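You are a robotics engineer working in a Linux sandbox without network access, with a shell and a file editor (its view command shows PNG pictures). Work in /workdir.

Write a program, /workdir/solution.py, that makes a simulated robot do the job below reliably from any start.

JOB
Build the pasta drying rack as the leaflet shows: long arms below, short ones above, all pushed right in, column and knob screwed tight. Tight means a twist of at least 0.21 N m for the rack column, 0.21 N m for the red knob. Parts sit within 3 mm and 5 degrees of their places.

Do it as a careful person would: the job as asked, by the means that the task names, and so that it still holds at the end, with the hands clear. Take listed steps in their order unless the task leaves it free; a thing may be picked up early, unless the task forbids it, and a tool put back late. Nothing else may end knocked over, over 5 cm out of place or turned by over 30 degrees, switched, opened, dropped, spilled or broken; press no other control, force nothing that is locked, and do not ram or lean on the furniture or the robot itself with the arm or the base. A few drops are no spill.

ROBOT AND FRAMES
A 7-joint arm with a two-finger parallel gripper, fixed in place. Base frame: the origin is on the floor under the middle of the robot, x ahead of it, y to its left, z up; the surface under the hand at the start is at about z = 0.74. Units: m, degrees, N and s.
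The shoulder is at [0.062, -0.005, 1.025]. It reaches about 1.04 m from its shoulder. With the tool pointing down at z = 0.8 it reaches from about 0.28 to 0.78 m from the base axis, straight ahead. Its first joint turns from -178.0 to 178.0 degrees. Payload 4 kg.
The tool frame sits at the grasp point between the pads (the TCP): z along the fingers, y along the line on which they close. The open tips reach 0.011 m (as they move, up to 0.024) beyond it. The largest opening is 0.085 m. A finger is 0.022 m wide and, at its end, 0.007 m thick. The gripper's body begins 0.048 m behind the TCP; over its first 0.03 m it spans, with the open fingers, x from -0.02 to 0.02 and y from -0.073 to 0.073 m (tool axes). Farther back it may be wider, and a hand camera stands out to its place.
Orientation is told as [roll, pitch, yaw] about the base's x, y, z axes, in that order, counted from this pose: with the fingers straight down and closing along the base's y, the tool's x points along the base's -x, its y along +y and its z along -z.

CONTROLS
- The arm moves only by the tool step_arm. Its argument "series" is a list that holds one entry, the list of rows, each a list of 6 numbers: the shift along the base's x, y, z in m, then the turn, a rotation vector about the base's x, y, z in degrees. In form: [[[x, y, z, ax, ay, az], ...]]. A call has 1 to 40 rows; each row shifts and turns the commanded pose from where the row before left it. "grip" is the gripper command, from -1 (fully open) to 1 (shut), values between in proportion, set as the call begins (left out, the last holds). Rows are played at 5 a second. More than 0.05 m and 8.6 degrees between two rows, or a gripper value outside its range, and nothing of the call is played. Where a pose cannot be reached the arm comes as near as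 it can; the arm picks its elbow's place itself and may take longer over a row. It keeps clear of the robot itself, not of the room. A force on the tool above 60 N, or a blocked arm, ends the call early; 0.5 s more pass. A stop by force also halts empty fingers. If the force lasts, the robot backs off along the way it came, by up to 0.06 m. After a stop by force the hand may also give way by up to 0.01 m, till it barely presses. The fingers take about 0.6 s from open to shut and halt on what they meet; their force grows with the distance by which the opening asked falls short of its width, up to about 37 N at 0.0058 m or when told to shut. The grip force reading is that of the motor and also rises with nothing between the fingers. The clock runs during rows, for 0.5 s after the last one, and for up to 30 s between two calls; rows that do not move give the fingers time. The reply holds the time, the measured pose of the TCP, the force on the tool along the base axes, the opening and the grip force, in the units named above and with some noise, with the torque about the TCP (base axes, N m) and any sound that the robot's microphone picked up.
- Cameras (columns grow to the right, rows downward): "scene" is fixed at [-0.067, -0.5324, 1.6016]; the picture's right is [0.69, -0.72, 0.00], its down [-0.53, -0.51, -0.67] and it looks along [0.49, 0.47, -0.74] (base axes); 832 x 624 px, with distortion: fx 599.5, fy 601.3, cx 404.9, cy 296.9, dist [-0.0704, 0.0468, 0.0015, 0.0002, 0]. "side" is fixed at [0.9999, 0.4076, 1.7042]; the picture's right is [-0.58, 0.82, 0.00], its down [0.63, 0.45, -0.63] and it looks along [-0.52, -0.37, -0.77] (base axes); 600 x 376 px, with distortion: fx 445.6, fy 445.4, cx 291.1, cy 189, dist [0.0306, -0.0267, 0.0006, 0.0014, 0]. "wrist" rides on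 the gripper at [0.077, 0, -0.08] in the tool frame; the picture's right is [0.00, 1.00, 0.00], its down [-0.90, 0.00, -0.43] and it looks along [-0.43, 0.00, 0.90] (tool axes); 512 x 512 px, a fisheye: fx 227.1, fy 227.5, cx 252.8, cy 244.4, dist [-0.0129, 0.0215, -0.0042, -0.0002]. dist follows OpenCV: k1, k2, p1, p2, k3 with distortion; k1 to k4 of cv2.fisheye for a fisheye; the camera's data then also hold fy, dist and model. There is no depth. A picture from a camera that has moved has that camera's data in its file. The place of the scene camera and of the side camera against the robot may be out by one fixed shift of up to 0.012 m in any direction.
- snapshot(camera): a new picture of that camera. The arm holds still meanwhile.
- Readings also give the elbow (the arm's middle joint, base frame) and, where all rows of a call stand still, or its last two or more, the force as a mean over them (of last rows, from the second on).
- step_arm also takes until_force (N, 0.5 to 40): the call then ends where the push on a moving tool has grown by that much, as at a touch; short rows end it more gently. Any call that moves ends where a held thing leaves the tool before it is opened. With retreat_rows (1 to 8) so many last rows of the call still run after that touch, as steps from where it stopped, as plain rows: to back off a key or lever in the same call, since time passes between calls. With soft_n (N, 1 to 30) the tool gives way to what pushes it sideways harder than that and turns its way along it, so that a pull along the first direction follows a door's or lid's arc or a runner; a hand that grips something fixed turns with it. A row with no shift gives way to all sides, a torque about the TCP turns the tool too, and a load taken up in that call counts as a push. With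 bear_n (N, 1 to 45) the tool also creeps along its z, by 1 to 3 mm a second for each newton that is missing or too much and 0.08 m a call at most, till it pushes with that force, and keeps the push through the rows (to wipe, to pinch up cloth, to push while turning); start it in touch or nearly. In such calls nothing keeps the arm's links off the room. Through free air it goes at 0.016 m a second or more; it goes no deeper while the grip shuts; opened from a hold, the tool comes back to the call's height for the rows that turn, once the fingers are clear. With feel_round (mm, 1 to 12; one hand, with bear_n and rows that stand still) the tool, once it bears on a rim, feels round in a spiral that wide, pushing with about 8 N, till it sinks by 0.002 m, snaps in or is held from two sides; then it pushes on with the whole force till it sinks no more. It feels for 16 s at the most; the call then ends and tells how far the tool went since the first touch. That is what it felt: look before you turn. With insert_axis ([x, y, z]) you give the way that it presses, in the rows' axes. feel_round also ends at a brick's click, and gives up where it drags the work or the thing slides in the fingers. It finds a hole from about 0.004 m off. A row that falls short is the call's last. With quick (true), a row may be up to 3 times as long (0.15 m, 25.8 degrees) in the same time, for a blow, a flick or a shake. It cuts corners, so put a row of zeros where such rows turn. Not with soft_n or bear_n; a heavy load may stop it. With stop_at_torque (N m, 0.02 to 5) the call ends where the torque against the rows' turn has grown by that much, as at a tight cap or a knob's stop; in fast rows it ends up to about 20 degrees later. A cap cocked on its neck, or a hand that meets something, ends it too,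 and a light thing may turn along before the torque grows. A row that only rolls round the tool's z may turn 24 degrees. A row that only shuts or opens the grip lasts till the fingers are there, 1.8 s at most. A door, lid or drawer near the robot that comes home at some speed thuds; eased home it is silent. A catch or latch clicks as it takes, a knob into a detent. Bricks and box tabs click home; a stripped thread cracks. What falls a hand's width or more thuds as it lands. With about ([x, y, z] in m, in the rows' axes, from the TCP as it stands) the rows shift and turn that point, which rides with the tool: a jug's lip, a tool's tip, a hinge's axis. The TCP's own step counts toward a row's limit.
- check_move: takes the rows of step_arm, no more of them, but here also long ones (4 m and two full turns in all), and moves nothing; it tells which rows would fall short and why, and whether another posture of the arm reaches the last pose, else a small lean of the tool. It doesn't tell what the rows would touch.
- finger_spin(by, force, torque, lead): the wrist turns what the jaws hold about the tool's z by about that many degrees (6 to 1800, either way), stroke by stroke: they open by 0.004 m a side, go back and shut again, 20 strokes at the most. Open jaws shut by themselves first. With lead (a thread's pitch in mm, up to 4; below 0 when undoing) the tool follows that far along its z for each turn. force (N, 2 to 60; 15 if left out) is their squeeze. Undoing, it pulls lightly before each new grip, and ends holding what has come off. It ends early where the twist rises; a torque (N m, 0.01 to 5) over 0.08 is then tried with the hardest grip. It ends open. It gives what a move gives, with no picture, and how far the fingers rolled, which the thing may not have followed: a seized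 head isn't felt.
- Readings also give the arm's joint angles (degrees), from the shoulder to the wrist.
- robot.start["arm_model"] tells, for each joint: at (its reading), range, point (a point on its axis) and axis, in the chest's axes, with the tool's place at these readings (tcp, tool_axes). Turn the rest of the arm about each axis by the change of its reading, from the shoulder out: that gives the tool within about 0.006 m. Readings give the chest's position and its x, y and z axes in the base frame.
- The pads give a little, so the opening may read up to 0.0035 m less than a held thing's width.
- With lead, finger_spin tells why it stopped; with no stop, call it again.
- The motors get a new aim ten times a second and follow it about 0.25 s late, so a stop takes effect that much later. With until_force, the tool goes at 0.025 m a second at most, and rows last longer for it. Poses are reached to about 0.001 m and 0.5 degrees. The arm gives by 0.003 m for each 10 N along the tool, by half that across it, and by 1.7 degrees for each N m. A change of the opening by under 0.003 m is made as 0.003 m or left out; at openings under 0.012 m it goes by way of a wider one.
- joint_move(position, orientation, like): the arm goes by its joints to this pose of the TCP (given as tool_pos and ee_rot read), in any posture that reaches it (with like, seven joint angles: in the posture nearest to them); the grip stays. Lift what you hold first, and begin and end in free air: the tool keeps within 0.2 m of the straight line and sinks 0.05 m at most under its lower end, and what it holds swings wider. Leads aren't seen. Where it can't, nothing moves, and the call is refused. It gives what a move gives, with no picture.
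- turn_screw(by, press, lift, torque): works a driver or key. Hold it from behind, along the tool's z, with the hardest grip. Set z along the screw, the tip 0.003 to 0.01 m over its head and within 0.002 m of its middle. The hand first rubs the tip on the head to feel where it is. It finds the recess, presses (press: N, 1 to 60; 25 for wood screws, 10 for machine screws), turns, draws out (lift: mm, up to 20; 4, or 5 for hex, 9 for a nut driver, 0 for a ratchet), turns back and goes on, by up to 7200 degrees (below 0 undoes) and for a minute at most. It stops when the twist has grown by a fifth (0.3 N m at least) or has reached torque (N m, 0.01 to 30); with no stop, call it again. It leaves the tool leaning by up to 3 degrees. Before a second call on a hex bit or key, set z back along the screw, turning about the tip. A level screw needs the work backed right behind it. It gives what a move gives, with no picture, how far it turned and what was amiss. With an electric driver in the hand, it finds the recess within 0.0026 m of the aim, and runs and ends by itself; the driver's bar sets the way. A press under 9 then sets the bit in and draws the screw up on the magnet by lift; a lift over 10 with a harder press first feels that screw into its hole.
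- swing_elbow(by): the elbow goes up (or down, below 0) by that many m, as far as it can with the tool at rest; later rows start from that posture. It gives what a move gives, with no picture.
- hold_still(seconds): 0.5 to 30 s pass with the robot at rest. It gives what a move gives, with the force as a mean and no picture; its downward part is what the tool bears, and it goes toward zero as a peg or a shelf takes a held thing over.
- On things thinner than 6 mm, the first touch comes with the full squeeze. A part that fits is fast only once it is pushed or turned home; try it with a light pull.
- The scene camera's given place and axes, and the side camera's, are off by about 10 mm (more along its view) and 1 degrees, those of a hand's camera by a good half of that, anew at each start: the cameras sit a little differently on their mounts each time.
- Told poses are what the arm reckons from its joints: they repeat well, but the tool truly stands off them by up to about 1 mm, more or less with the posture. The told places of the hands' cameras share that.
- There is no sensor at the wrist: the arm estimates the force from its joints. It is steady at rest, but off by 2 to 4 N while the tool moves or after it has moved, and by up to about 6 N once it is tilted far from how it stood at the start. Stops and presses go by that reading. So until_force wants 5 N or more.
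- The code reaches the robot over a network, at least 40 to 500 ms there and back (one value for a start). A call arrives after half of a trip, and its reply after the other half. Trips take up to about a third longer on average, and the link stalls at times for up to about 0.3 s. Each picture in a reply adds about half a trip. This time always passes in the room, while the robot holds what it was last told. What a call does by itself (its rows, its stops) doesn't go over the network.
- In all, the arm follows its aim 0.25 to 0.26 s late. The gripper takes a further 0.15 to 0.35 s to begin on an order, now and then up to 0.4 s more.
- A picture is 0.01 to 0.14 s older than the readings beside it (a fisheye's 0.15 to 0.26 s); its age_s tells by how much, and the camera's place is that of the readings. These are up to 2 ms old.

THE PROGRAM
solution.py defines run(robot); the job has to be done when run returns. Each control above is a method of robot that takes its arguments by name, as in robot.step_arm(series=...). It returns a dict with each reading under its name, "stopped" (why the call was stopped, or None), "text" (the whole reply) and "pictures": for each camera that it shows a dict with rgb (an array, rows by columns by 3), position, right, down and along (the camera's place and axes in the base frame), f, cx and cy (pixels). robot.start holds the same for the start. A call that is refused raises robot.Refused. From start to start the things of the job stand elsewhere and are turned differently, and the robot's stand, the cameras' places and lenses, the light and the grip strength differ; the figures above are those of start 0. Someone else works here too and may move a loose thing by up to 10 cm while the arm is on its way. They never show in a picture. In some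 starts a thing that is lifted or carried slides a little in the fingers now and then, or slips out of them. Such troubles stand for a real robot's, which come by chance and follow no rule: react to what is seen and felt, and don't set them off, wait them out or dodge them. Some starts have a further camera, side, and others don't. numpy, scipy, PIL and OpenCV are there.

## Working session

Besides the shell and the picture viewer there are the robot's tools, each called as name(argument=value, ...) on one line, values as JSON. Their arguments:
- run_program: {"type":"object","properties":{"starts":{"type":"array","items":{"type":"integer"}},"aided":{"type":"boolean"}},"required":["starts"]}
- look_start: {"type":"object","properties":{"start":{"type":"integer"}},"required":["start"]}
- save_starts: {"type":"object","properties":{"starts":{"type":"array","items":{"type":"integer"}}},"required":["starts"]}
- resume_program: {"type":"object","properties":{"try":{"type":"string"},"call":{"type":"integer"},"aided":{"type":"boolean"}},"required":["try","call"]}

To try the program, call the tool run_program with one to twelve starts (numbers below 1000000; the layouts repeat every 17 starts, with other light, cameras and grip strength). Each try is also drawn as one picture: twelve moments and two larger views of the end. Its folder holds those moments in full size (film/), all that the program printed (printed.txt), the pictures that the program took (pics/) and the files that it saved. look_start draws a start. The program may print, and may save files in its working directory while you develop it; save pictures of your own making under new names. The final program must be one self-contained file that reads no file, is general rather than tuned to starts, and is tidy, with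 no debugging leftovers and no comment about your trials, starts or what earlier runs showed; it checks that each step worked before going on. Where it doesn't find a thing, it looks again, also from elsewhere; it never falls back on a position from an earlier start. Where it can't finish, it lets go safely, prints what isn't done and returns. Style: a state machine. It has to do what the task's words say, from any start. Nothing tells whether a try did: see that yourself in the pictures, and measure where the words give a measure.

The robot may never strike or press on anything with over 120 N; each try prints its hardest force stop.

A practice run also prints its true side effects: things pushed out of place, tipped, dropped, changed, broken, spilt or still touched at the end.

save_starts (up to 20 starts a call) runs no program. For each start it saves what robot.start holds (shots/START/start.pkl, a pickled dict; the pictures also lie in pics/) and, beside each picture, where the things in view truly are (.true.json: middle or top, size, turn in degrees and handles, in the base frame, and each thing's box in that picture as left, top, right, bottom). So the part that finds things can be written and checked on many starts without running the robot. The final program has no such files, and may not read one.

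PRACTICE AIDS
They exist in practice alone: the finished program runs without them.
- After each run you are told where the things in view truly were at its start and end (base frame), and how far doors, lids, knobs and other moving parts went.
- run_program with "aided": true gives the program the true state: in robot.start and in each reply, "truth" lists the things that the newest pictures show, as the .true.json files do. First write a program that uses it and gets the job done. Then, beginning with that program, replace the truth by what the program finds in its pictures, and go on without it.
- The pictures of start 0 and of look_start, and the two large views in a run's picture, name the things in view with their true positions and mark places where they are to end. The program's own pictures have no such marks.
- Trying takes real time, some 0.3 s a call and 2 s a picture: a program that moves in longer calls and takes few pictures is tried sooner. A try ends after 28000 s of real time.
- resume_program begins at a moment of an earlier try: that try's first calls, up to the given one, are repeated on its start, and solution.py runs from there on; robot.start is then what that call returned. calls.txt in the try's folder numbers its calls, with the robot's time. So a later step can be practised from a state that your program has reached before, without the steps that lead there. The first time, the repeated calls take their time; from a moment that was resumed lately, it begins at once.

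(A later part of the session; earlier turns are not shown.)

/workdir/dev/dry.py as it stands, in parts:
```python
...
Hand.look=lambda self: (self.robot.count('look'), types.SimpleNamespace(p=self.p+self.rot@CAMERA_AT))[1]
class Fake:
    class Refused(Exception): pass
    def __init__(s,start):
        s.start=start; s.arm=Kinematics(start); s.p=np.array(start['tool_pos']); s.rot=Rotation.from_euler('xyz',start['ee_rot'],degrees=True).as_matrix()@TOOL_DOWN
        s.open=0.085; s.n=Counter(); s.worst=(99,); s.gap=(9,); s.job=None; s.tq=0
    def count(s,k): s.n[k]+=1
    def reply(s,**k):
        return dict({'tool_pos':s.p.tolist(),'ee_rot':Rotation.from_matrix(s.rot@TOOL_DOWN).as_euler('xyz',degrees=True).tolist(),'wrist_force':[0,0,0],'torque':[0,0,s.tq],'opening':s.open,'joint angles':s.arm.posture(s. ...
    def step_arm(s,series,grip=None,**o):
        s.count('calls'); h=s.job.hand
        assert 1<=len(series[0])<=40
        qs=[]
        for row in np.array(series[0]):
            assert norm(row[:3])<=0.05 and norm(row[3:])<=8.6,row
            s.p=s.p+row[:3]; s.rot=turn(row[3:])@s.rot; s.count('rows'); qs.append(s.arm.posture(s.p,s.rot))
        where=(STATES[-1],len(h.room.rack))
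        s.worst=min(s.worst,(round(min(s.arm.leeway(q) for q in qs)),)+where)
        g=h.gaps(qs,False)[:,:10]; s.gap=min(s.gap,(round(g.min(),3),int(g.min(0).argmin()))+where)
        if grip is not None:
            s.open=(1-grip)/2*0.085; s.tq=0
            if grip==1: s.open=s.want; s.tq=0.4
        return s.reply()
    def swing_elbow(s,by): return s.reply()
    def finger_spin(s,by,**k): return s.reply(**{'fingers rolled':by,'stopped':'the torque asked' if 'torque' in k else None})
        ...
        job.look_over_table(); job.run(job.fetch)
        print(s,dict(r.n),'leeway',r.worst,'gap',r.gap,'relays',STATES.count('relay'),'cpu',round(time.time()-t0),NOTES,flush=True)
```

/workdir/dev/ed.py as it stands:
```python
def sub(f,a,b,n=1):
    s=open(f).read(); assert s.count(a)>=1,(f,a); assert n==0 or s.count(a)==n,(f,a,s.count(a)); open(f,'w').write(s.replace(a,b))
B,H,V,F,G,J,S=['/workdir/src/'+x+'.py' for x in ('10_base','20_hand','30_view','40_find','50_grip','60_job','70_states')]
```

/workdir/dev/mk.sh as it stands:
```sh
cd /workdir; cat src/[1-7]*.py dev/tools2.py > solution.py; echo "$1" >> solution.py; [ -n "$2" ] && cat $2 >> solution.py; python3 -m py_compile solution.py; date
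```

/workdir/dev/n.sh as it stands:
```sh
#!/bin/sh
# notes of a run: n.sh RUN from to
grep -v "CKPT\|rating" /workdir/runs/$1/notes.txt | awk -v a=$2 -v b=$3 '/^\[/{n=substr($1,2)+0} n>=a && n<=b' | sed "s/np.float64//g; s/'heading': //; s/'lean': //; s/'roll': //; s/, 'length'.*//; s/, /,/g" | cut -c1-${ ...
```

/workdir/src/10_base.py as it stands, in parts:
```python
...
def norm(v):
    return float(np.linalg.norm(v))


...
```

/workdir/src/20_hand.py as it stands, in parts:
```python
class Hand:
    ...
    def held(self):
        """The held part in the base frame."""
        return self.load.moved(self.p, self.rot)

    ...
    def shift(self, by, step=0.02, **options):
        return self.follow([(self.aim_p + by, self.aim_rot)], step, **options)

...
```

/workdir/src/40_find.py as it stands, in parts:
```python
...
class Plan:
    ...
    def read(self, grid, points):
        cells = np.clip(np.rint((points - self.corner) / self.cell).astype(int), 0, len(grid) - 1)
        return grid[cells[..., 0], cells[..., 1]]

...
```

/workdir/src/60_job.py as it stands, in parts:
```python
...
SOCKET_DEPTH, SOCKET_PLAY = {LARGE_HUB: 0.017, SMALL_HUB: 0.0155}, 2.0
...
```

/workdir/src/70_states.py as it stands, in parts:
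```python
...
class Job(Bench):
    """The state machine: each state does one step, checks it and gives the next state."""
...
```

```bash
cd /workdir && sed -i "s/'stopped':'tight' if 'torque' in k else None/'stopped':'the torque asked' if 'torque' in k else None/" dev/dry.py && (timeout 560 python3 dev/dry.py 17 18 19 20 21 22 23 24 > /tmp/dry1.txt 2>&1 & timeout 560 python3 dev/dry.py 25 26 27 28 29 30 31 32 33 > /tmp/dry2.txt 2>&1; wait; cat /tmp/dry1.txt /tmp/dry2.txt)
```

```text
Trouble: the long arm misses its socket.
Trouble: the long arm misses its socket.
Trouble: the long arm misses its socket.
Trouble: the long arm misses its socket.
Trouble: the long arm misses its socket.
Trouble: the long arm misses its socket.
Trouble: the long arm misses its socket.
Trouble: the long arm misses its socket.
Not done: long arm, spacer sleeve, small hub, short arm, red knob, and the final tightening.
17 {'calls': 301, 'rows': 1796, 'look': 71} leeway (12, 'fetch', 1) gap (np.float64(0.01), 6, 'tighten_column', 3) relays 0 cpu 10 ['TROUBLE the long arm misses its socket', 'TROUBLE the long arm misses its socket', 'TROUBLE the long arm misses its socket', 'TROUBLE the long arm misses its socket', 'TROUBLE the long arm misses its socket', 'TROUBLE the long arm misses its socket', 'TROUBLE the long arm misses its socket', 'TROUBLE the long arm misses its socket']
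Trouble: the long arm misses its socket.
Trouble: the long arm misses its socket.
Trouble: the long arm misses its socket.
Trouble: the long arm misses its socket.
Trouble: the long arm misses its socket.
Trouble: the long arm misses its socket.
Trouble: the long arm misses its socket.
Trouble: the long arm misses its socket.
Not done: long arm, spacer sleeve, small hub, short arm, red knob, and the final tightening.
18 {'calls': 311, 'rows': 1726, 'look': 72} leeway (5, 'init', 1) gap (np.float64(0.01), 6, 'tighten_column', 3) relays 1 cpu 10 ['TROUBLE the long arm misses its socket', 'TROUBLE the long arm misses its socket', 'TROUBLE the long arm misses its socket', 'TROUBLE the long arm misses its socket', 'TROUBLE the long arm misses its socket', 'TROUBLE the long arm misses its socket', 'TROUBLE the long arm misses its socket', 'TROUBLE the long arm misses its socket']
Trouble: the long arm misses its socket.
Trouble: the long arm misses its socket.
Trouble: the long arm misses its socket.
Trouble: the long arm misses its socket.
Trouble: the long arm misses its socket.
Trouble: the long arm misses its socket.
Trouble: the long arm misses its socket.
Trouble: the long arm misses its socket.
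Not done: long arm, spacer sleeve, small hub, short arm, red knob, and the final tightening.
19 {'calls': 318, 'rows': 2139, 'look': 72} leeway (-23, 'give_up', 4) gap (np.float64(0.009), 6, 'tighten_column', 3) relays 1 cpu 15 ['TROUBLE the long arm misses its socket', 'TROUBLE the long arm misses its socket', 'TROUBLE the long arm misses its socket', 'TROUBLE the long arm misses its socket', 'TROUBLE the long arm misses its socket', 'TROUBLE the long arm misses its socket', 'TROUBLE the long arm misses its socket', 'TROUBLE the long arm misses its socket']
Trouble: the long arm misses its socket.
Trouble: the long arm misses its socket.
Trouble: the long arm misses its socket.
Trouble: the long arm misses its socket.
Trouble: the long arm misses its socket.
Trouble: the long arm misses its socket.
Trouble: the long arm misses its socket.
Trouble: the long arm misses its socket.
Not done: long arm, spacer sleeve, small hub, short arm, red knob, and the final tightening.
20 {'calls': 311, 'rows': 2149, 'look': 72} leeway (11, 'give_up', 4) gap (np.float64(0.009), 6, 'tighten_column', 3) relays 1 cpu 24 ['TROUBLE the long arm misses its socket', 'TROUBLE the long arm misses its socket', 'TROUBLE the long arm misses its socket', 'TROUBLE the long arm misses its socket', 'TROUBLE the long arm misses its socket', 'TROUBLE the long arm misses its socket', 'TROUBLE the long arm misses its socket', 'TROUBLE the long arm misses its socket']
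Trouble: the long arm misses its socket.
Trouble: the long arm misses its socket.
Trouble: the long arm misses its socket.
Trouble: the long arm misses its socket.
Trouble: the long arm misses its socket.
Trouble: the long arm misses its socket.
Trouble: the long arm misses its socket.
Trouble: the long arm misses its socket.
Not done: long arm, spacer sleeve, small hub, short arm, red knob, and the final tightening.
21 {'calls': 310, 'rows': 1848, 'look': 72} leeway (18, 'plug', 4) gap (np.float64(0.01), 6, 'tighten_column', 3) relays 1 cpu 8 ['TROUBLE the long arm misses its socket', 'TROUBLE the long arm misses its socket', 'TROUBLE the long arm misses its socket', 'TROUBLE the long arm misses its socket', 'TROUBLE the long arm misses its socket', 'TROUBLE the long arm misses its socket', 'TROUBLE the long arm misses its socket', 'TROUBLE the long arm misses its socket']
Trouble: the long arm misses its socket.
Trouble: the long arm misses its socket.
Trouble: the long arm misses its socket.
Trouble: the long arm misses its socket.
Trouble: the long arm misses its socket.
Trouble: the long arm misses its socket.
Trouble: the long arm misses its socket.
Trouble: the long arm misses its socket.
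Not done: long arm, spacer sleeve, small hub, short arm, red knob, and the final tightening.
22 {'calls': 311, 'rows': 1809, 'look': 72} leeway (17, 'fetch', 1) gap (np.float64(0.01), 6, 'tighten_column', 3) relays 1 cpu 8 ['TROUBLE the long arm misses its socket', 'TROUBLE the long arm misses its socket', 'TROUBLE the long arm misses its socket', 'TROUBLE the long arm misses its socket', 'TROUBLE the long arm misses its socket', 'TROUBLE the long arm misses its socket', 'TROUBLE the long arm misses its socket', 'TROUBLE the long arm misses its socket']
Trouble: the long arm misses its socket.
Trouble: the long arm misses its socket.
Trouble: the long arm misses its socket.
Trouble: the long arm misses its socket.
Trouble: the long arm misses its socket.
Trouble: the long arm misses its socket.
Trouble: the long arm misses its socket.
Trouble: the long arm misses its socket.
Not done: long arm, spacer sleeve, small hub, short arm, red knob, and the final tightening.
23 {'calls': 300, 'rows': 2124, 'look': 71} leeway (2, 'give_up', 4) gap (np.float64(0.01), 6, 'tighten_column', 3) relays 0 cpu 15 ['TROUBLE the long arm misses its socket', 'TROUBLE the long arm misses its socket', 'TROUBLE the long arm misses its socket', 'TROUBLE the long arm misses its socket', 'TROUBLE the long arm misses its socket', 'TROUBLE the long arm misses its socket', 'TROUBLE the long arm misses its socket', 'TROUBLE the long arm misses its socket']
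Trouble: the long arm misses its socket.
Trouble: the long arm misses its socket.
Trouble: the long arm misses its socket.
Trouble: the long arm misses its socket.
Trouble: the long arm misses its socket.
Trouble: the long arm misses its socket.
Trouble: the long arm misses its socket.
Trouble: the long arm misses its socket.
Not done: long arm, spacer sleeve, small hub, short arm, red knob, and the final tightening.
24 {'calls': 308, 'rows': 2115, 'look': 71} leeway (-15, 'give_up', 4) gap (np.float64(0.01), 6, 'tighten_column', 3) relays 0 cpu 14 ['TROUBLE the long arm misses its socket', 'TROUBLE the long arm misses its socket', 'TROUBLE the long arm misses its socket', 'TROUBLE the long arm misses its socket', 'TROUBLE the long arm misses its socket', 'TROUBLE the long arm misses its socket', 'TROUBLE the long arm misses its socket', 'TROUBLE the long arm misses its socket']
Trouble: the long arm misses its socket.
Trouble: the long arm misses its socket.
Trouble: the long arm misses its socket.
Trouble: the long arm misses its socket.
Trouble: the long arm misses its socket.
Trouble: the long arm misses its socket.
Trouble: the long arm misses its socket.
Trouble: the long arm misses its socket.
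Not done: long arm, spacer sleeve, small hub, short arm, red knob, and the final tightening.
25 {'calls': 301, 'rows': 2122, 'look': 71} leeway (11, 'give_up', 4) gap (np.float64(0.01), 6, 'tighten_column', 3) relays 0 cpu 11 ['TROUBLE the long arm misses its socket', 'TROUBLE the long arm misses its socket', 'TROUBLE the long arm misses its socket', 'TROUBLE the long arm misses its socket', 'TROUBLE the long arm misses its socket', 'TROUBLE the long arm misses its socket', 'TROUBLE the long arm misses its socket', 'TROUBLE the long arm misses its socket']
Trouble: the long arm misses its socket.
Trouble: the long arm misses its socket.
Trouble: the long arm misses its socket.
Trouble: the long arm misses its socket.
Trouble: the long arm misses its socket.
Trouble: the long arm misses its socket.
Trouble: the long arm misses its socket.
Trouble: the long arm misses its socket.
Not done: long arm, spacer sleeve, small hub, short arm, red knob, and the final tightening.
26 {'calls': 300, 'rows': 1916, 'look': 71} leeway (7, 'fetch', 3) gap (np.float64(0.01), 6, 'tighten_column', 3) relays 0 cpu 8 ['TROUBLE the long arm misses its socket', 'TROUBLE the long arm misses its socket', 'TROUBLE the long arm misses its socket', 'TROUBLE the long arm misses its socket', 'TROUBLE the long arm misses its socket', 'TROUBLE the long arm misses its socket', 'TROUBLE the long arm misses its socket', 'TROUBLE the long arm misses its socket']
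Trouble: the long arm misses its socket.
Trouble: the long arm misses its socket.
Trouble: the long arm misses its socket.
Trouble: the long arm misses its socket.
Trouble: the long arm misses its socket.
Trouble: the long arm misses its socket.
Trouble: the long arm misses its socket.
Trouble: the long arm misses its socket.
Not done: long arm, spacer sleeve, small hub, short arm, red knob, and the final tightening.
27 {'calls': 319, 'rows': 2197, 'look': 72} leeway (9, 'give_up', 4) gap (np.float64(0.009), 6, 'tighten_column', 3) relays 1 cpu 18 ['TROUBLE the long arm misses its socket', 'TROUBLE the long arm misses its socket', 'TROUBLE the long arm misses its socket', 'TROUBLE the long arm misses its socket', 'TROUBLE the long arm misses its socket', 'TROUBLE the long arm misses its socket', 'TROUBLE the long arm misses its socket', 'TROUBLE the long arm misses its socket']
Trouble: the long arm misses its socket.
Trouble: the long arm misses its socket.
Trouble: the long arm misses its socket.
Trouble: the long arm misses its socket.
Trouble: the long arm misses its socket.
Trouble: the long arm misses its socket.
Trouble: the long arm misses its socket.
Trouble: the long arm misses its socket.
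Not done: long arm, spacer sleeve, small hub, short arm, red knob, and the final tightening.
28 {'calls': 310, 'rows': 1951, 'look': 72} leeway (18, 'fetch', 1) gap (np.float64(0.01), 6, 'tighten_column', 3) relays 1 cpu 9 ['TROUBLE the long arm misses its socket', 'TROUBLE the long arm misses its socket', 'TROUBLE the long arm misses its socket', 'TROUBLE the long arm misses its socket', 'TROUBLE the long arm misses its socket', 'TROUBLE the long arm misses its socket', 'TROUBLE the long arm misses its socket', 'TROUBLE the long arm misses its socket']
Trouble: the long arm misses its socket.
Trouble: the long arm misses its socket.
Trouble: the long arm misses its socket.
Trouble: the long arm misses its socket.
Trouble: the long arm misses its socket.
Trouble: the long arm misses its socket.
Trouble: the long arm misses its socket.
Trouble: the long arm misses its socket.
Not done: long arm, spacer sleeve, small hub, short arm, red knob, and the final tightening.
29 {'calls': 327, 'rows': 2423, 'look': 72} leeway (-9, 'give_up', 4) gap (np.float64(0.009), 6, 'tighten_column', 3) relays 1 cpu 17 ['   route 278 1.4', 'TROUBLE the long arm misses its socket', 'TROUBLE the long arm misses its socket', 'TROUBLE the long arm misses its socket', 'TROUBLE the long arm misses its socket', 'TROUBLE the long arm misses its socket', 'TROUBLE the long arm misses its socket', 'TROUBLE the long arm misses its socket', 'TROUBLE the long arm misses its socket']
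Trouble: the long arm misses its socket.
Trouble: the long arm misses its socket.
Trouble: the long arm misses its socket.
Trouble: the long arm misses its socket.
Trouble: the long arm misses its socket.
Trouble: the long arm misses its socket.
Trouble: the long arm misses its socket.
Trouble: the long arm misses its socket.
Not done: long arm, spacer sleeve, small hub, short arm, red knob, and the final tightening.
30 {'calls': 301, 'rows': 1729, 'look': 71} leeway (-1, 'fetch', 1) gap (np.float64(0.01), 6, 'tighten_column', 3) relays 0 cpu 7 ['TROUBLE the long arm misses its socket', 'TROUBLE the long arm misses its socket', 'TROUBLE the long arm misses its socket', 'TROUBLE the long arm misses its socket', 'TROUBLE the long arm misses its socket', 'TROUBLE the long arm misses its socket', 'TROUBLE the long arm misses its socket', 'TROUBLE the long arm misses its socket']
Trouble: the long arm misses its socket.
Trouble: the long arm misses its socket.
Trouble: the long arm misses its socket.
Trouble: the long arm misses its socket.
Trouble: the long arm misses its socket.
Trouble: the long arm misses its socket.
Trouble: the long arm misses its socket.
Trouble: the long arm misses its socket.
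Not done: long arm, spacer sleeve, small hub, short arm, red knob, and the final tightening.
31 {'calls': 310, 'rows': 2155, 'look': 72} leeway (-2, 'init', 1) gap (np.float64(0.01), 6, 'tighten_column', 3) relays 1 cpu 16 ['TROUBLE the long arm misses its socket', 'TROUBLE the long arm misses its socket', 'TROUBLE the long arm misses its socket', 'TROUBLE the long arm misses its socket', 'TROUBLE the long arm misses its socket', 'TROUBLE the long arm misses its socket', 'TROUBLE the long arm misses its socket', 'TROUBLE the long arm misses its socket']
Trouble: the long arm misses its socket.
Trouble: the long arm misses its socket.
Trouble: the long arm misses its socket.
Trouble: the long arm misses its socket.
Trouble: the long arm misses its socket.
Trouble: the long arm misses its socket.
Trouble: the long arm misses its socket.
Trouble: the long arm misses its socket.
Not done: long arm, spacer sleeve, small hub, short arm, red knob, and the final tightening.
32 {'calls': 311, 'rows': 2222, 'look': 72} leeway (-1, 'init', 1) gap (np.float64(0.01), 6, 'tighten_column', 3) relays 1 cpu 16 ['TROUBLE the long arm misses its socket', 'TROUBLE the long arm misses its socket', 'TROUBLE the long arm misses its socket', 'TROUBLE the long arm misses its socket', 'TROUBLE the long arm misses its socket', 'TROUBLE the long arm misses its socket', 'TROUBLE the long arm misses its socket', 'TROUBLE the long arm misses its socket']
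Trouble: the long arm misses its socket.
Trouble: the long arm misses its socket.
Trouble: the long arm misses its socket.
Trouble: the long arm misses its socket.
Trouble: the long arm misses its socket.
Trouble: the long arm misses its socket.
Trouble: the long arm misses its socket.
Trouble: the long arm misses its socket.
Not done: long arm, spacer sleeve, small hub, short arm, red knob, and the final tightening.
33 {'calls': 310, 'rows': 2182, 'look': 72} leeway (-18, 'give_up', 4) gap (np.float64(0.01), 6, 'tighten_column', 3) relays 1 cpu 14 ['TROUBLE the long arm misses its socket', 'TROUBLE the long arm misses its socket', 'TROUBLE the long arm misses its socket', 'TROUBLE the long arm misses its socket', 'TROUBLE the long arm misses its socket', 'TROUBLE the long arm misses its socket', 'TROUBLE the long arm misses its socket', 'TROUBLE the long arm misses its socket']
```

```bash
cd /workdir && python3 - <<'E'
exec(open('dev/ed.py').read())
sub('dev/dry.py',"class Fake:","""def _push(self,hub):
    h=self.hand; d=hub.shape.radius-norm(h.held.top-hub.centre); h.shift(h.held.axis*(SOCKET_DEPTH[hub.shape]-d),step=0.003); return SOCKET_DEPTH[hub.shape]
Job.push_in=_push
class Fake:""")
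sub('dev/dry.py',"'cpu',round(time.time()-t0),NOTES,","'cpu',round(time.time()-t0),NOTES[:3],")
E
(timeout 560 python3 dev/dry.py 17 18 19 20 21 22 23 24 > /tmp/dry1.txt 2>&1 & timeout 560 python3 dev/dry.py 25 26 27 28 29 30 31 32 33 > /tmp/dry2.txt 2>&1; wait; cat /tmp/dry1.txt /tmp/dry2.txt | uniq | cut -c1-260 | head -50)
```

```text
The rack is built.
17 {'calls': 279, 'rows': 1955, 'look': 67} leeway (12, 'fetch', 1) gap (np.float64(0.01), 6, 'tighten_column', 3) relays 0 cpu 17 []
The rack is built.
18 {'calls': 292, 'rows': 1986, 'look': 68} leeway (2, 'plug', 12) gap (np.float64(-0.004), 7, 'fetch', 12) relays 1 cpu 27 ['   route 278 3.7']
The rack is built.
19 {'calls': 296, 'rows': 2135, 'look': 68} leeway (11, 'screw_knob', 17) gap (np.float64(0.009), 6, 'tighten_column', 3) relays 1 cpu 20 []
The rack is built.
20 {'calls': 293, 'rows': 2048, 'look': 68} leeway (3, 'screw_knob', 17) gap (np.float64(-0.003), 6, 'stack', 10) relays 1 cpu 21 []
The rack is built.
21 {'calls': 292, 'rows': 2025, 'look': 68} leeway (14, 'screw_knob', 17) gap (np.float64(-0.003), 6, 'stack', 10) relays 1 cpu 17 []
The rack is built.
22 {'calls': 292, 'rows': 2025, 'look': 68} leeway (17, 'fetch', 1) gap (np.float64(0.01), 6, 'tighten_column', 3) relays 1 cpu 19 []
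The rack is built.
23 {'calls': 286, 'rows': 2150, 'look': 67} leeway (10, 'fetch', 3) gap (np.float64(0.01), 6, 'tighten_column', 3) relays 0 cpu 25 []
The rack is built.
24 {'calls': 286, 'rows': 2076, 'look': 67} leeway (13, 'fetch', 3) gap (np.float64(0.01), 6, 'tighten_column', 3) relays 0 cpu 28 []
The rack is built.
25 {'calls': 288, 'rows': 2092, 'look': 67} leeway (14, 'fetch', 2) gap (np.float64(0.01), 6, 'tighten_column', 3) relays 0 cpu 22 []
The rack is built.
26 {'calls': 278, 'rows': 1991, 'look': 67} leeway (-3, 'plug', 12) gap (np.float64(0.01), 6, 'tighten_column', 3) relays 0 cpu 20 ['   route 278 3.9']
The rack is built.
27 {'calls': 294, 'rows': 2218, 'look': 68} leeway (11, 'fetch', 3) gap (np.float64(0.009), 6, 'tighten_column', 3) relays 1 cpu 23 []
The rack is built.
28 {'calls': 288, 'rows': 1971, 'look': 68} leeway (17, 'plug', 12) gap (np.float64(0.01), 6, 'tighten_column', 3) relays 1 cpu 21 []
The rack is built.
29 {'calls': 290, 'rows': 1963, 'look': 68} leeway (9, 'fetch', 11) gap (np.float64(0.009), 6, 'tighten_column', 3) relays 1 cpu 18 ['   route 278 1.4']
The rack is built.
30 {'calls': 282, 'rows': 1970, 'look': 67} leeway (-1, 'fetch', 1) gap (np.float64(0.01), 6, 'tighten_column', 3) relays 0 cpu 19 []
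The rack is built.
31 {'calls': 292, 'rows': 2126, 'look': 68} leeway (-2, 'init', 1) gap (np.float64(0.01), 6, 'tighten_column', 3) relays 1 cpu 27 []
The rack is built.
32 {'calls': 298, 'rows': 2278, 'look': 68} leeway (-1, 'init', 1) gap (np.float64(0.001), 5, 'fetch', 12) relays 1 cpu 33 []
The rack is built.
33 {'calls': 293, 'rows': 2138, 'look': 68} leeway (0, 'init', 1) gap (np.float64(-0.003), 6, 'stack', 10) relays 1 cpu 31 []
```

```bash
cd /workdir && sh dev/mk.sh "ALL_CKPT=True; RESUME=('031_start8',234); DROPS=[('spacer sleeve',0.3),('small hub',0.3),('short arm',0.5),('red knob',0.3)]"; ls runs/031_start8/ckpt_23*
```

```text
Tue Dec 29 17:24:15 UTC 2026
runs/031_start8/ckpt_233.pkl
runs/031_start8/ckpt_234.pkl
```

resume_program(try="031_start8", call=234, aided=true)

```text
start 8: the program ran to its end; ended at 2038 s after 496 calls; force stops 0; side effects: none; picture: runs/032_start8/film.png
truly, at the start (base frame, m): marble foot middle [0.27, 0.399, 0.768], turned -34.0 degrees; dark foot collar middle [0.327, 0.189, 0.749], turned 3.0 degrees; large hub middle [0.426, 0.247, 0.752], turned -135.0 degrees; long rack arm middle [0.108, 0.728, 0.758], turned -81.0 degrees; long rack arm middle [0.114, 0.69, 0.758], turned -81.0 degrees; long rack arm middle [0.12, 0.653, 0.758], turned -81.0 degrees; long rack arm middle [0.127, 0.615, 0.758], turned -81.0 degrees; long rack arm middle [0.133, 0.578, 0.758], turned -81.0 degrees; long rack arm middle [0.139, 0.54, 0.758], turned -81.0 degrees; spacer sleeve middle [0.735, 0.187, 0.758], turned -23.0 degrees; small hub middle [0.656, -0.053, 0.752], turned 60.0 degrees; short rack arm middle [0.547, 0.17, 0.758], turned -69.0 degrees; short rack arm middle [0.561, 0.134,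 0.758], turned -69.0 degrees; short rack arm middle [0.574, 0.099, 0.758], turned -69.0 degrees; short rack arm middle [0.588, 0.063, 0.758], turned -69.0 degrees; rack column middle [0.784, 0.08, 0.754], turned -165.0 degrees
truly, at the end (base frame, m): marble foot middle [0.27, 0.399, 0.768], turned -34.0 degrees; dark foot collar middle [0.27, 0.398, 0.776], turned 46.0 degrees; large hub middle [0.27, 0.399, 0.902], turned -116.0 degrees; long rack arm middle [0.322, 0.32, 0.901], turned 33.0 degrees; long rack arm middle [0.364, 0.403, 0.9], turned 92.0 degrees; long rack arm middle [0.312, 0.483, 0.9], turned 153.0 degrees; long rack arm middle [0.218, 0.478, 0.899], turned -147.0 degrees; long rack arm middle [0.175, 0.394, 0.899], turned 93.0 degrees; long rack arm middle [0.229, 0.313, 0.899], turned -20.0 degrees; spacer sleeve middle [0.27, 0.399, 0.932], turned 54.0 degrees; small hub middle [0.27, 0.399, 0.962], turned 1.0 degrees; short rack arm middle [0.204, 0.399, 0.96], turned -178.0 degrees; short rack arm middle [0.27, 0.465, 0.96], turned 180.0 degrees; short rack arm middle [0.336, 0.399, 0.96], turned 90.0 degrees; short rack arm middle [0.273, 0.332, 0.96], turned 3.0 degrees; rack column middle [0.27, 0.399, 0.885], turned 73.0 degrees
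Trouble: the long arm has slid in the fingers.
Trouble: the long arm has slid in the fingers.
Trouble: the spacer sleeve slipped out of the fingers.
Trouble: the small hub slipped out of the fingers.
Trouble: the short arm slipped out of the fingers.
Trouble: the red knob slipped out of the fingers.
The rack is built.
t 2037.5 calls 730
```

```bash
cd /workdir && sh dev/n.sh 032 234 730 170 | grep -v "CKPT STATE\| foot \[" | head -190
```

```text
grep: /workdir/runs/032/notes.txt: No such file or directory
```

View /workdir/runs/032_start8/film.png

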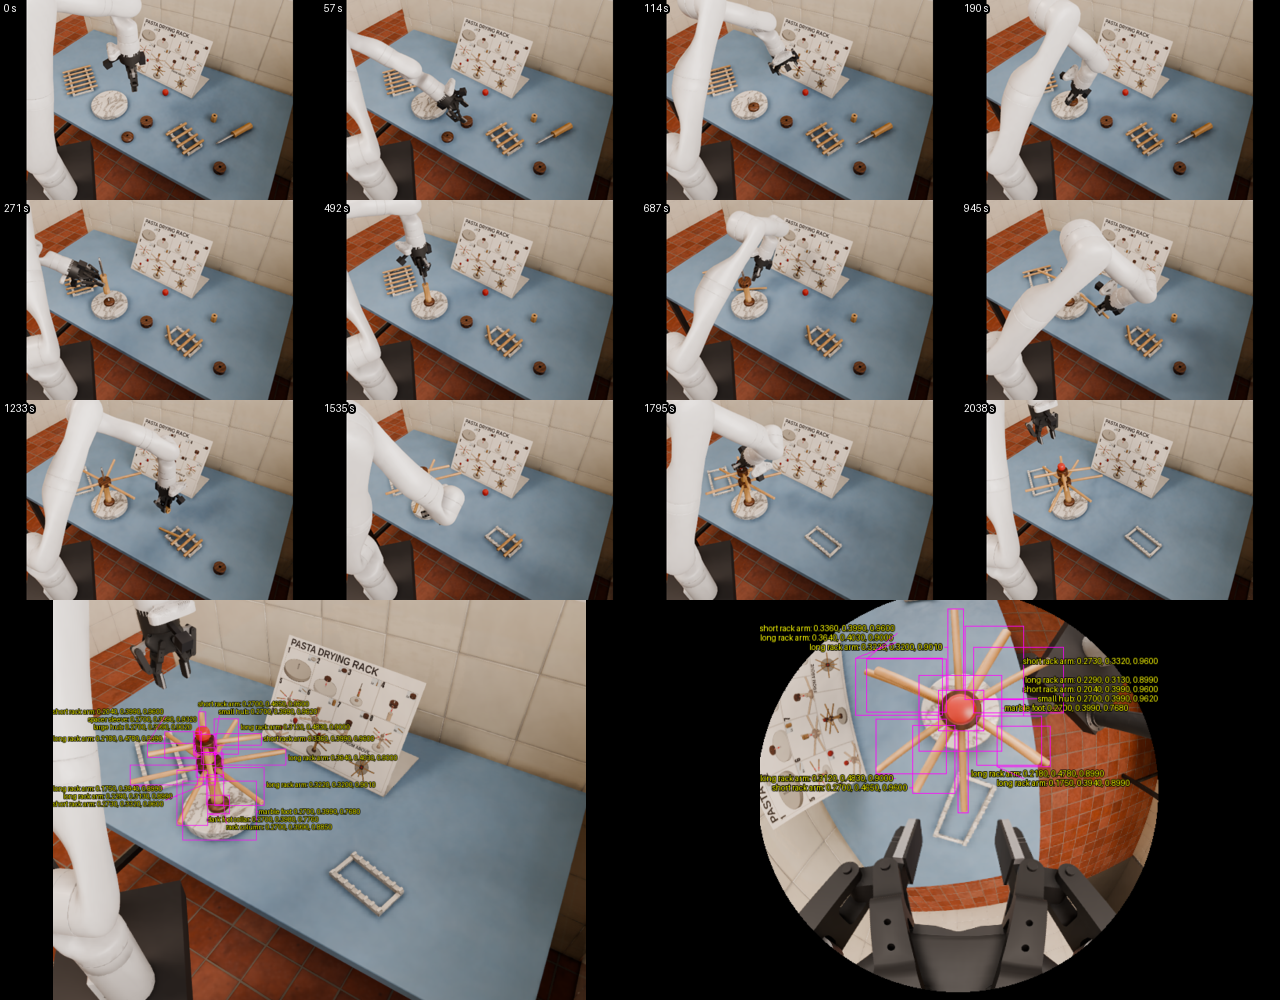

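```bash
cd /workdir && cat dev/n.sh; sh dev/n.sh 032_start8 234 730 150 | grep -v "CKPT\| foot \[\|rating\|gripped\| far \|swung" | head -190
```

```text
#!/bin/sh
# notes of a run: n.sh RUN from to
grep -v "CKPT\|rating" /workdir/runs/$1/notes.txt | awk -v a=$2 -v b=$3 '/^\[/{n=substr($1,2)+0} n>=a && n<=b' | sed "s/np.float64//g; s/'heading': //; s/'lean': //; s/'roll': //; s/, 'length'.*//; s/, /,/g" | cut -c1-${4:-200}
[243]  study long arm [333.3,323.0,769.6] [-0.644  0.706  0.295] 0.85 0.99 err ([0.0,-1.2,-0.6],-17,-49.9)
[243] take long arm [333.3,323.0,769.6] {0,0,0
[247]  seen [0.2,0.8,-0.0] 0.88 1.44
[256]  in hand [-0.4,-0.7,-1.0] [-0.4,-1.2,-0.1] 0.3 0.96 0.96 err ([-0.8,0.1,0.5],-1,-1.4) ([-0.4,-0.9,-0.1],-1,-1.5)
[256]  hub [-1.8,1.1,-0.1] [-0.1 -0.3] 0.87 az err 0.5 err ([0.8,0.8,-0.7],0)
[261]  in 17.7 -2.0 True
[263]  in 16.7 -10.0 True
[268]  arm out by -0.9 droop -7.6 turn 0.6 0.88 err ([0.8,0.4,-5.8],-4,-13.8)
[268] take long arm [131.0,576.7,758.8] {180,20,0
[272]  seen [1.0,0.0,0.0] 0.95 0.84
[281]  in hand [-0.1,-0.9,-0.7] [-0.4,-1.2,-0.0] 0.3 0.91 0.9 err ([-1.1,-0.3,-0.6],0,-2.0) ([-0.8,-1.4,-0.9],0,-1.9)
[281]  hub [-0.5,0.8,0.0] [1.2 0.3] 0.9 az err 0.9 err ([1.3,0.0,-0.8],2)
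[285]  in 16.5 -1.7 True
[287]  in 16.4 -2.3 True
[291]  arm out by -0.5 droop -8.1 turn 1.0 0.94 err ([1.3,0.9,-5.8],-4,-10.8)
[291] take long arm [124.7,614.1,758.8] {0,20,0
[295]  seen [0.4,-0.1,-0.0] 0.91 0.88
[305]  in hand [-0.0,-0.9,1.2] [0.7,-0.8,-0.7] 0.7 0.92 0.92 err ([0.9,-0.2,-1.1],0,-1.0) ([0.5,-1.1,-1.0],0,-1.9)
[305]  hub [-0.2,0.2,-0.1] [1.1 1.1] 0.86 az err -0.9 err ([1.5,-0.2,-0.7],2)
[311]  in 16.4 -1.0 True
[313]  in 16.5 -2.8 True
[317]  arm out by -0.5 droop -6.2 turn 0.4 0.94 err ([1.5,0.5,-4.8],-3,-8.8)
[317] take long arm [118.5,651.4,758.8] {0,20,0
[321]  seen [0.2,0.0,-0.0] 0.91 1.05
[330]  in hand [0.6,-0.6,0.3] [-0.9,-1.0,4.4] 1.5 0.81 0.91 err ([1.2,0.4,-3.0],-3,-5.9) ([0.5,-0.4,-0.8],-3,-1.5)
[330]  hub [0.1,-0.3,0.0] [0.3 1.5] 0.83 az err -1.6 err ([1.3,0.1,0.2],2)
[334]  in -0.3 -3.4 True
[339]  in hand [2.9,-0.7,-5.6] [-1.6,-1.2,5.3] 4.1 0.73 0.84 err ([-0.1,0.0,-2.5],-2,-5.9) ([-0.4,-0.9,-2.9],-2,-0.4)
[339] TROUBLE the long arm has slid in the fingers
[343] take long arm [118.6,651.8,758.8] {0,20,0
[346]  seen [0.7,0.1,-0.0] 0.89 0.98
[356]  in hand [0.0,-0.6,1.0] [0.5,-0.5,-0.4] 0.5 0.87 0.87 err ([1.0,-0.2,-1.1],-1,-1.3) ([0.7,-0.8,-0.9],-1,-1.8)
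[356]  hub [0.1,-0.2,0.1] [0.4 1.5] 0.85 az err -1.3 err ([1.4,0.1,-0.9],2)
[359]  in 16.3 -3.2 True
[361]  in 15.9 -9.2 True
[365]  arm out by -0.5 droop -4.9 turn 0.4 0.92 err ([1.3,0.2,-3.8],-2,-6.8)
[365] take long arm [111.6,688.5,758.8] {0,20,0
[369]  seen [1.4,1.0,-0.0] 0.91 1.0
[378]  in hand [-0.1,-0.6,0.6] [0.0,-0.8,0.2] 0.2 0.9 0.89 err ([-0.1,0.2,-1.5],-1,-1.9) ([-0.2,-0.5,-1.1],-1,-1.8)
[378]  hub [-0.0,0.1,0.1] [-0.   1.6] 0.87 az err -0.2 err ([1.4,-0.1,-0.9],2)
[381]  in 16.8 -2.4 True
[383]  in 16.2 -3.1 True
[387]  arm out by -0.5 droop -4.2 turn 0.6 0.95 err ([1.4,0.6,-2.8],-2,-5.8)
[387] take long arm [105.3,727.3,758.8] {0,20,12
[391]  seen [1.1,-0.6,-0.0] 0.88 1.06
[401]  in hand [0.4,-0.5,0.0] [-1.8,-0.9,5.8] 2.1 0.75 0.95 err ([-0.4,-0.1,-3.9],-2,-8.7) ([-0.7,-0.9,-0.9],-2,-2.6)
[401] TROUBLE the long arm has slid in the fingers
[406] take long arm [106.5,726.4,758.7] {0,20,12
[409]  seen [-1.0,0.5,-0.0] 0.89 1.19
[419]  in hand [0.1,-0.8,1.0] [0.6,-0.7,-0.3] 0.5 0.94 0.94 err ([0.5,0.0,-1.8],0,-2.6) ([0.0,-0.7,-1.6],0,-3.1)
[419]  hub [0.0,-0.2,-0.2] [-0.1  0. ] 0.88 az err -0.5 err ([1.4,0.1,-0.5],0)
[423]  in 16.7 -7.9 True
[425]  in 16.9 -0.3 True
[429]  arm out by -0.3 droop -1.9 turn 0.7 0.99 err ([0.7,1.9,-1.8],-1,-3.8)
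[429] take spacer sleeve [733.6,187.8,758.8] {80,40,0.0
[432]  seen [0.8,-1.4,0.0] 0.92 0.28
[437] INJECT drop at [0.6356,0.2528,0.9061] [0.1,40.1,-87.9]
[439] TROUBLE the spacer sleeve slipped out of the fingers
[446]  study spacer sleeve [507.8,229.2,753.4] [ 0.614  0.789 -0.023] 0.84 1.05 err ([1.2,-0.2,-0.4],90)
[446] take spacer sleeve [507.8,229.2,753.4] {0,0,0
[450]  seen [0.4,0.3,-0.0] 0.93 1.0
[459] take spacer sleeve [521.1,256.4,754.2] {180,45,0
[463]  seen [0.1,-1.6,-0.0] 0.91 1.06
[470]  in hand [-0.1,-0.6,0.1] [-0.1,-0.6,0.0] 0.2 0.82 0.79 err ([0.8,0.7,-0.2],180) ([0.6,1.3,-0.3],180)
[475]  lowered [0.3,-0.1,173.6] [ 3.4  -1.15  4.96]
[478]  seated [-0.2,-1.3,-0.5] [-0.001  0.002  1.   ] 0.69 err ([1.6,1.4,-0.3],180)
[478] take small hub [655.2,-51.7,752.8] {80,30,0.0
[481]  seen [0.8,-1.2,0.0] 0.93 0.23
[486] INJECT drop at [0.6107,0.0962,0.8982] [-0.3,29.7,-88.8]
[488] TROUBLE the small hub slipped out of the fingers
[495]  study small hub [607.5,94.9,776.2] [0.009 0.01  1.   ] 0.72 0.32 err ([1.5,0.1,-0.2],0)
[495] take small hub [607.5,94.9,776.2] {90,30,0.0
[499]  seen [0.4,-0.4,0.0] 0.85 0.28
[507]  in hand [0.4,-0.4,0.3] [0.4,-0.4,0.3] 0.0 0.76 0.76 err ([0.0,0.5,-0.4],1) ([0.6,0.3,-0.4],1)
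[513]  lowered [0.9,0.5,209.3] [2.55 0.67 4.74]
[516]  seated [0.5,0.4,-0.1] [-0.001 -0.002  1.   ] 0.59 err ([1.1,1.0,-0.7],0)
[526]  study short arm [510.3,158.2,758.8] [-0.606  0.762 -0.228] 0.89 0.99 err ([-0.6,-0.4,0.2],-13,-2.7)
[526] take short arm [510.3,158.2,758.8] {180,0,0
[529]  seen [-0.4,0.2,-0.0] 0.92 1.06
[534] INJECT drop at [0.3637,0.3758,1.0509] [2.6,22.5,143.8]
[536] TROUBLE the short arm slipped out of the fingers
[544]  study short arm [464.7,386.5,746.2] [ 0.59  -0.807 -0.002] 0.81 1.11 err ([0.4,1.4,-0.2],0,-0.1)
[544] take short arm [464.7,386.5,746.2] {180,20,0
[548]  seen [0.5,0.1,0.0] 0.86 0.97
[557]  in hand [-0.1,-0.3,-0.5] [-0.3,-0.7,-0.0] 0.3 0.77 0.78 err ([-0.3,-0.8,-0.0],0,-1.3) ([-0.1,-1.3,-0.2],0,-1.3)
[557]  hub [-0.4,0.0,-0.2] [-0.2  0.5] 0.69 az err 2.2 err ([1.5,1.0,-0.6],0)
[563]  in 16.0 -2.4 True
[565]  in 17.6 -6.9 False
[570]  arm out by -0.3 droop -4.0 turn 1.5 0.84 err ([1.8,1.4,-4.8],-4,-8.8)
[577]  study short arm [549.2,125.4,758.5] [0.869 0.495 0.001] 0.86 1.0 err ([0.5,-0.7,-0.5],0,-0.6)
[577] take short arm [549.2,125.4,758.5] {0,8,0
[580]  seen [0.3,-0.5,-0.0] 0.88 1.06
[591]  in hand [-0.2,-0.5,0.1] [-0.1,-0.8,-0.3] 0.3 0.79 0.79 err ([0.3,-0.5,-0.6],0,-0.8) ([0.5,-1.2,-0.7],0,-1.1)
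[591]  hub [0.3,0.5,0.0] [1.5 0.4] 0.65 az err 2.5 err ([1.2,0.5,-0.8],2)
[595]  in 15.7 -2.9 True
[597]  in 15.0 -6.9 True
[601]  arm out by -0.5 droop -4.4 turn 0.8 0.86 err ([1.2,0.6,-3.8],-4,-7.8)
[608]  study short arm [567.2,92.8,758.2] [0.869 0.496 0.002] 0.84 1.08 err ([0.3,-1.1,-0.2],0,-0.3)
[608] take short arm [567.2,92.8,758.2] {0,8,0
[611]  seen [-0.4,-0.9,0.0] 0.87 0.98
[621]  in hand [0.4,-0.5,0.0] [0.4,-0.8,-0.4] 0.3 0.89 0.89 err ([0.5,-0.3,-0.5],-1,-0.4) ([0.2,-0.9,-0.7],-1,-0.8)
[621]  hub [-0.1,-0.2,0.1] [0.5 1.2] 0.6 az err 2.4 err ([1.3,0.7,0.1],2)
[627]  in 15.8 -2.5 True
[629]  in 17.9 -7.7 False
[634]  arm out by -0.8 droop -3.0 turn 0.5 0.87 err ([1.4,0.3,-2.8],-2,-4.8)
[641]  study short arm [585.4,59.0,758.0] [0.869 0.495 0.004] 0.87 1.16 err ([0.0,-1.2,-0.0],0,-0.3)
[641] take short arm [585.4,59.0,758.0] {0,8,0
[644]  seen [-0.7,-0.5,0.0] 0.86 1.08
[653]  in hand [0.2,-0.3,-0.4] [0.2,-0.6,-0.3] 0.2 0.83 0.84 err ([0.9,-0.5,-0.3],0,-0.3) ([0.7,-1.0,-0.7],0,-0.6)
[653]  hub [-0.3,-0.4,-0.1] [-0.6  0.5] 0.69 az err 2.5 err ([0.6,1.0,-0.7],0)
[659]  in 16.1 -3.2 True
[661]  in 15.9 -9.6 True
[665]  arm out by -1.1 droop -1.3 turn 0.8 0.88 err ([-0.8,1.8,-2.8],-2,-4.8)
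[667]  arms turned 0.0 true -1.2
[667]  arms turned -2.0 true -0.4
[667] take red knob [559.4,412.6,754.3] {90,30,0.0
[670]  seen [1.3,-1.0,-0.0] 0.94 1.86
[676] INJECT drop at [0.5022,0.3699,0.9125] [0.3,30.8,-78.9]
[678] TROUBLE the red knob slipped out of the fingers
[686]  study red knob [718.7,200.2,754.5] [0.097 0.988 0.12 ] 0.66 1.43 err None
[686] take red knob [718.7,200.2,754.5] {0,0,0
[689]  seen [-0.0,-0.9,-0.0] 0.55 1.44
[697] take red knob [721.4,211.7,756.8] {180,45,0
[701]  seen [-7.6,5.8,0.0] 0.7 1.7
[707]  in hand [2.2,0.1,-3.9] [1.2,0.1,-2.9] 3.0 0.4 0.48 err None None
[710]  lowered [0.4,1.0,245.2] [ 2.7 -1.1  1. ]
[711]  felt [3.7,-2.4,241.1] [ 2.12 -1.48  9.18]
[714]  seated [1.0,0.7,0.2] [ 0.002 -0.002  1.   ] 0.77 err None
[720]  spin {'mean force': [-0.25,-1.81,1.12],'fingers rolled': 880.0,'strokes': 6} None 's rolled: 880.0\nstrokes: 6'
[721]  spin {'mean force': [1.3,-1.34,0.97],'fingers rolled': 720.0,'strokes': 5} None 's rolled: 720.0\nstrokes: 5'
[722]  spin {'mean force': [0.7,-1.46,1.32],'fingers rolled': 630.0,'strokes': 6} the twist at the wrist rose to the torque asked for 's rolled: 630.0
[727]  seated [0.3,-0.2,-1.5] [0.    0.001 1.   ] 0.87 err None
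[730]  arms turned -7.0 true -1.2
[730]  arms turned -6.5 true 0.1
```

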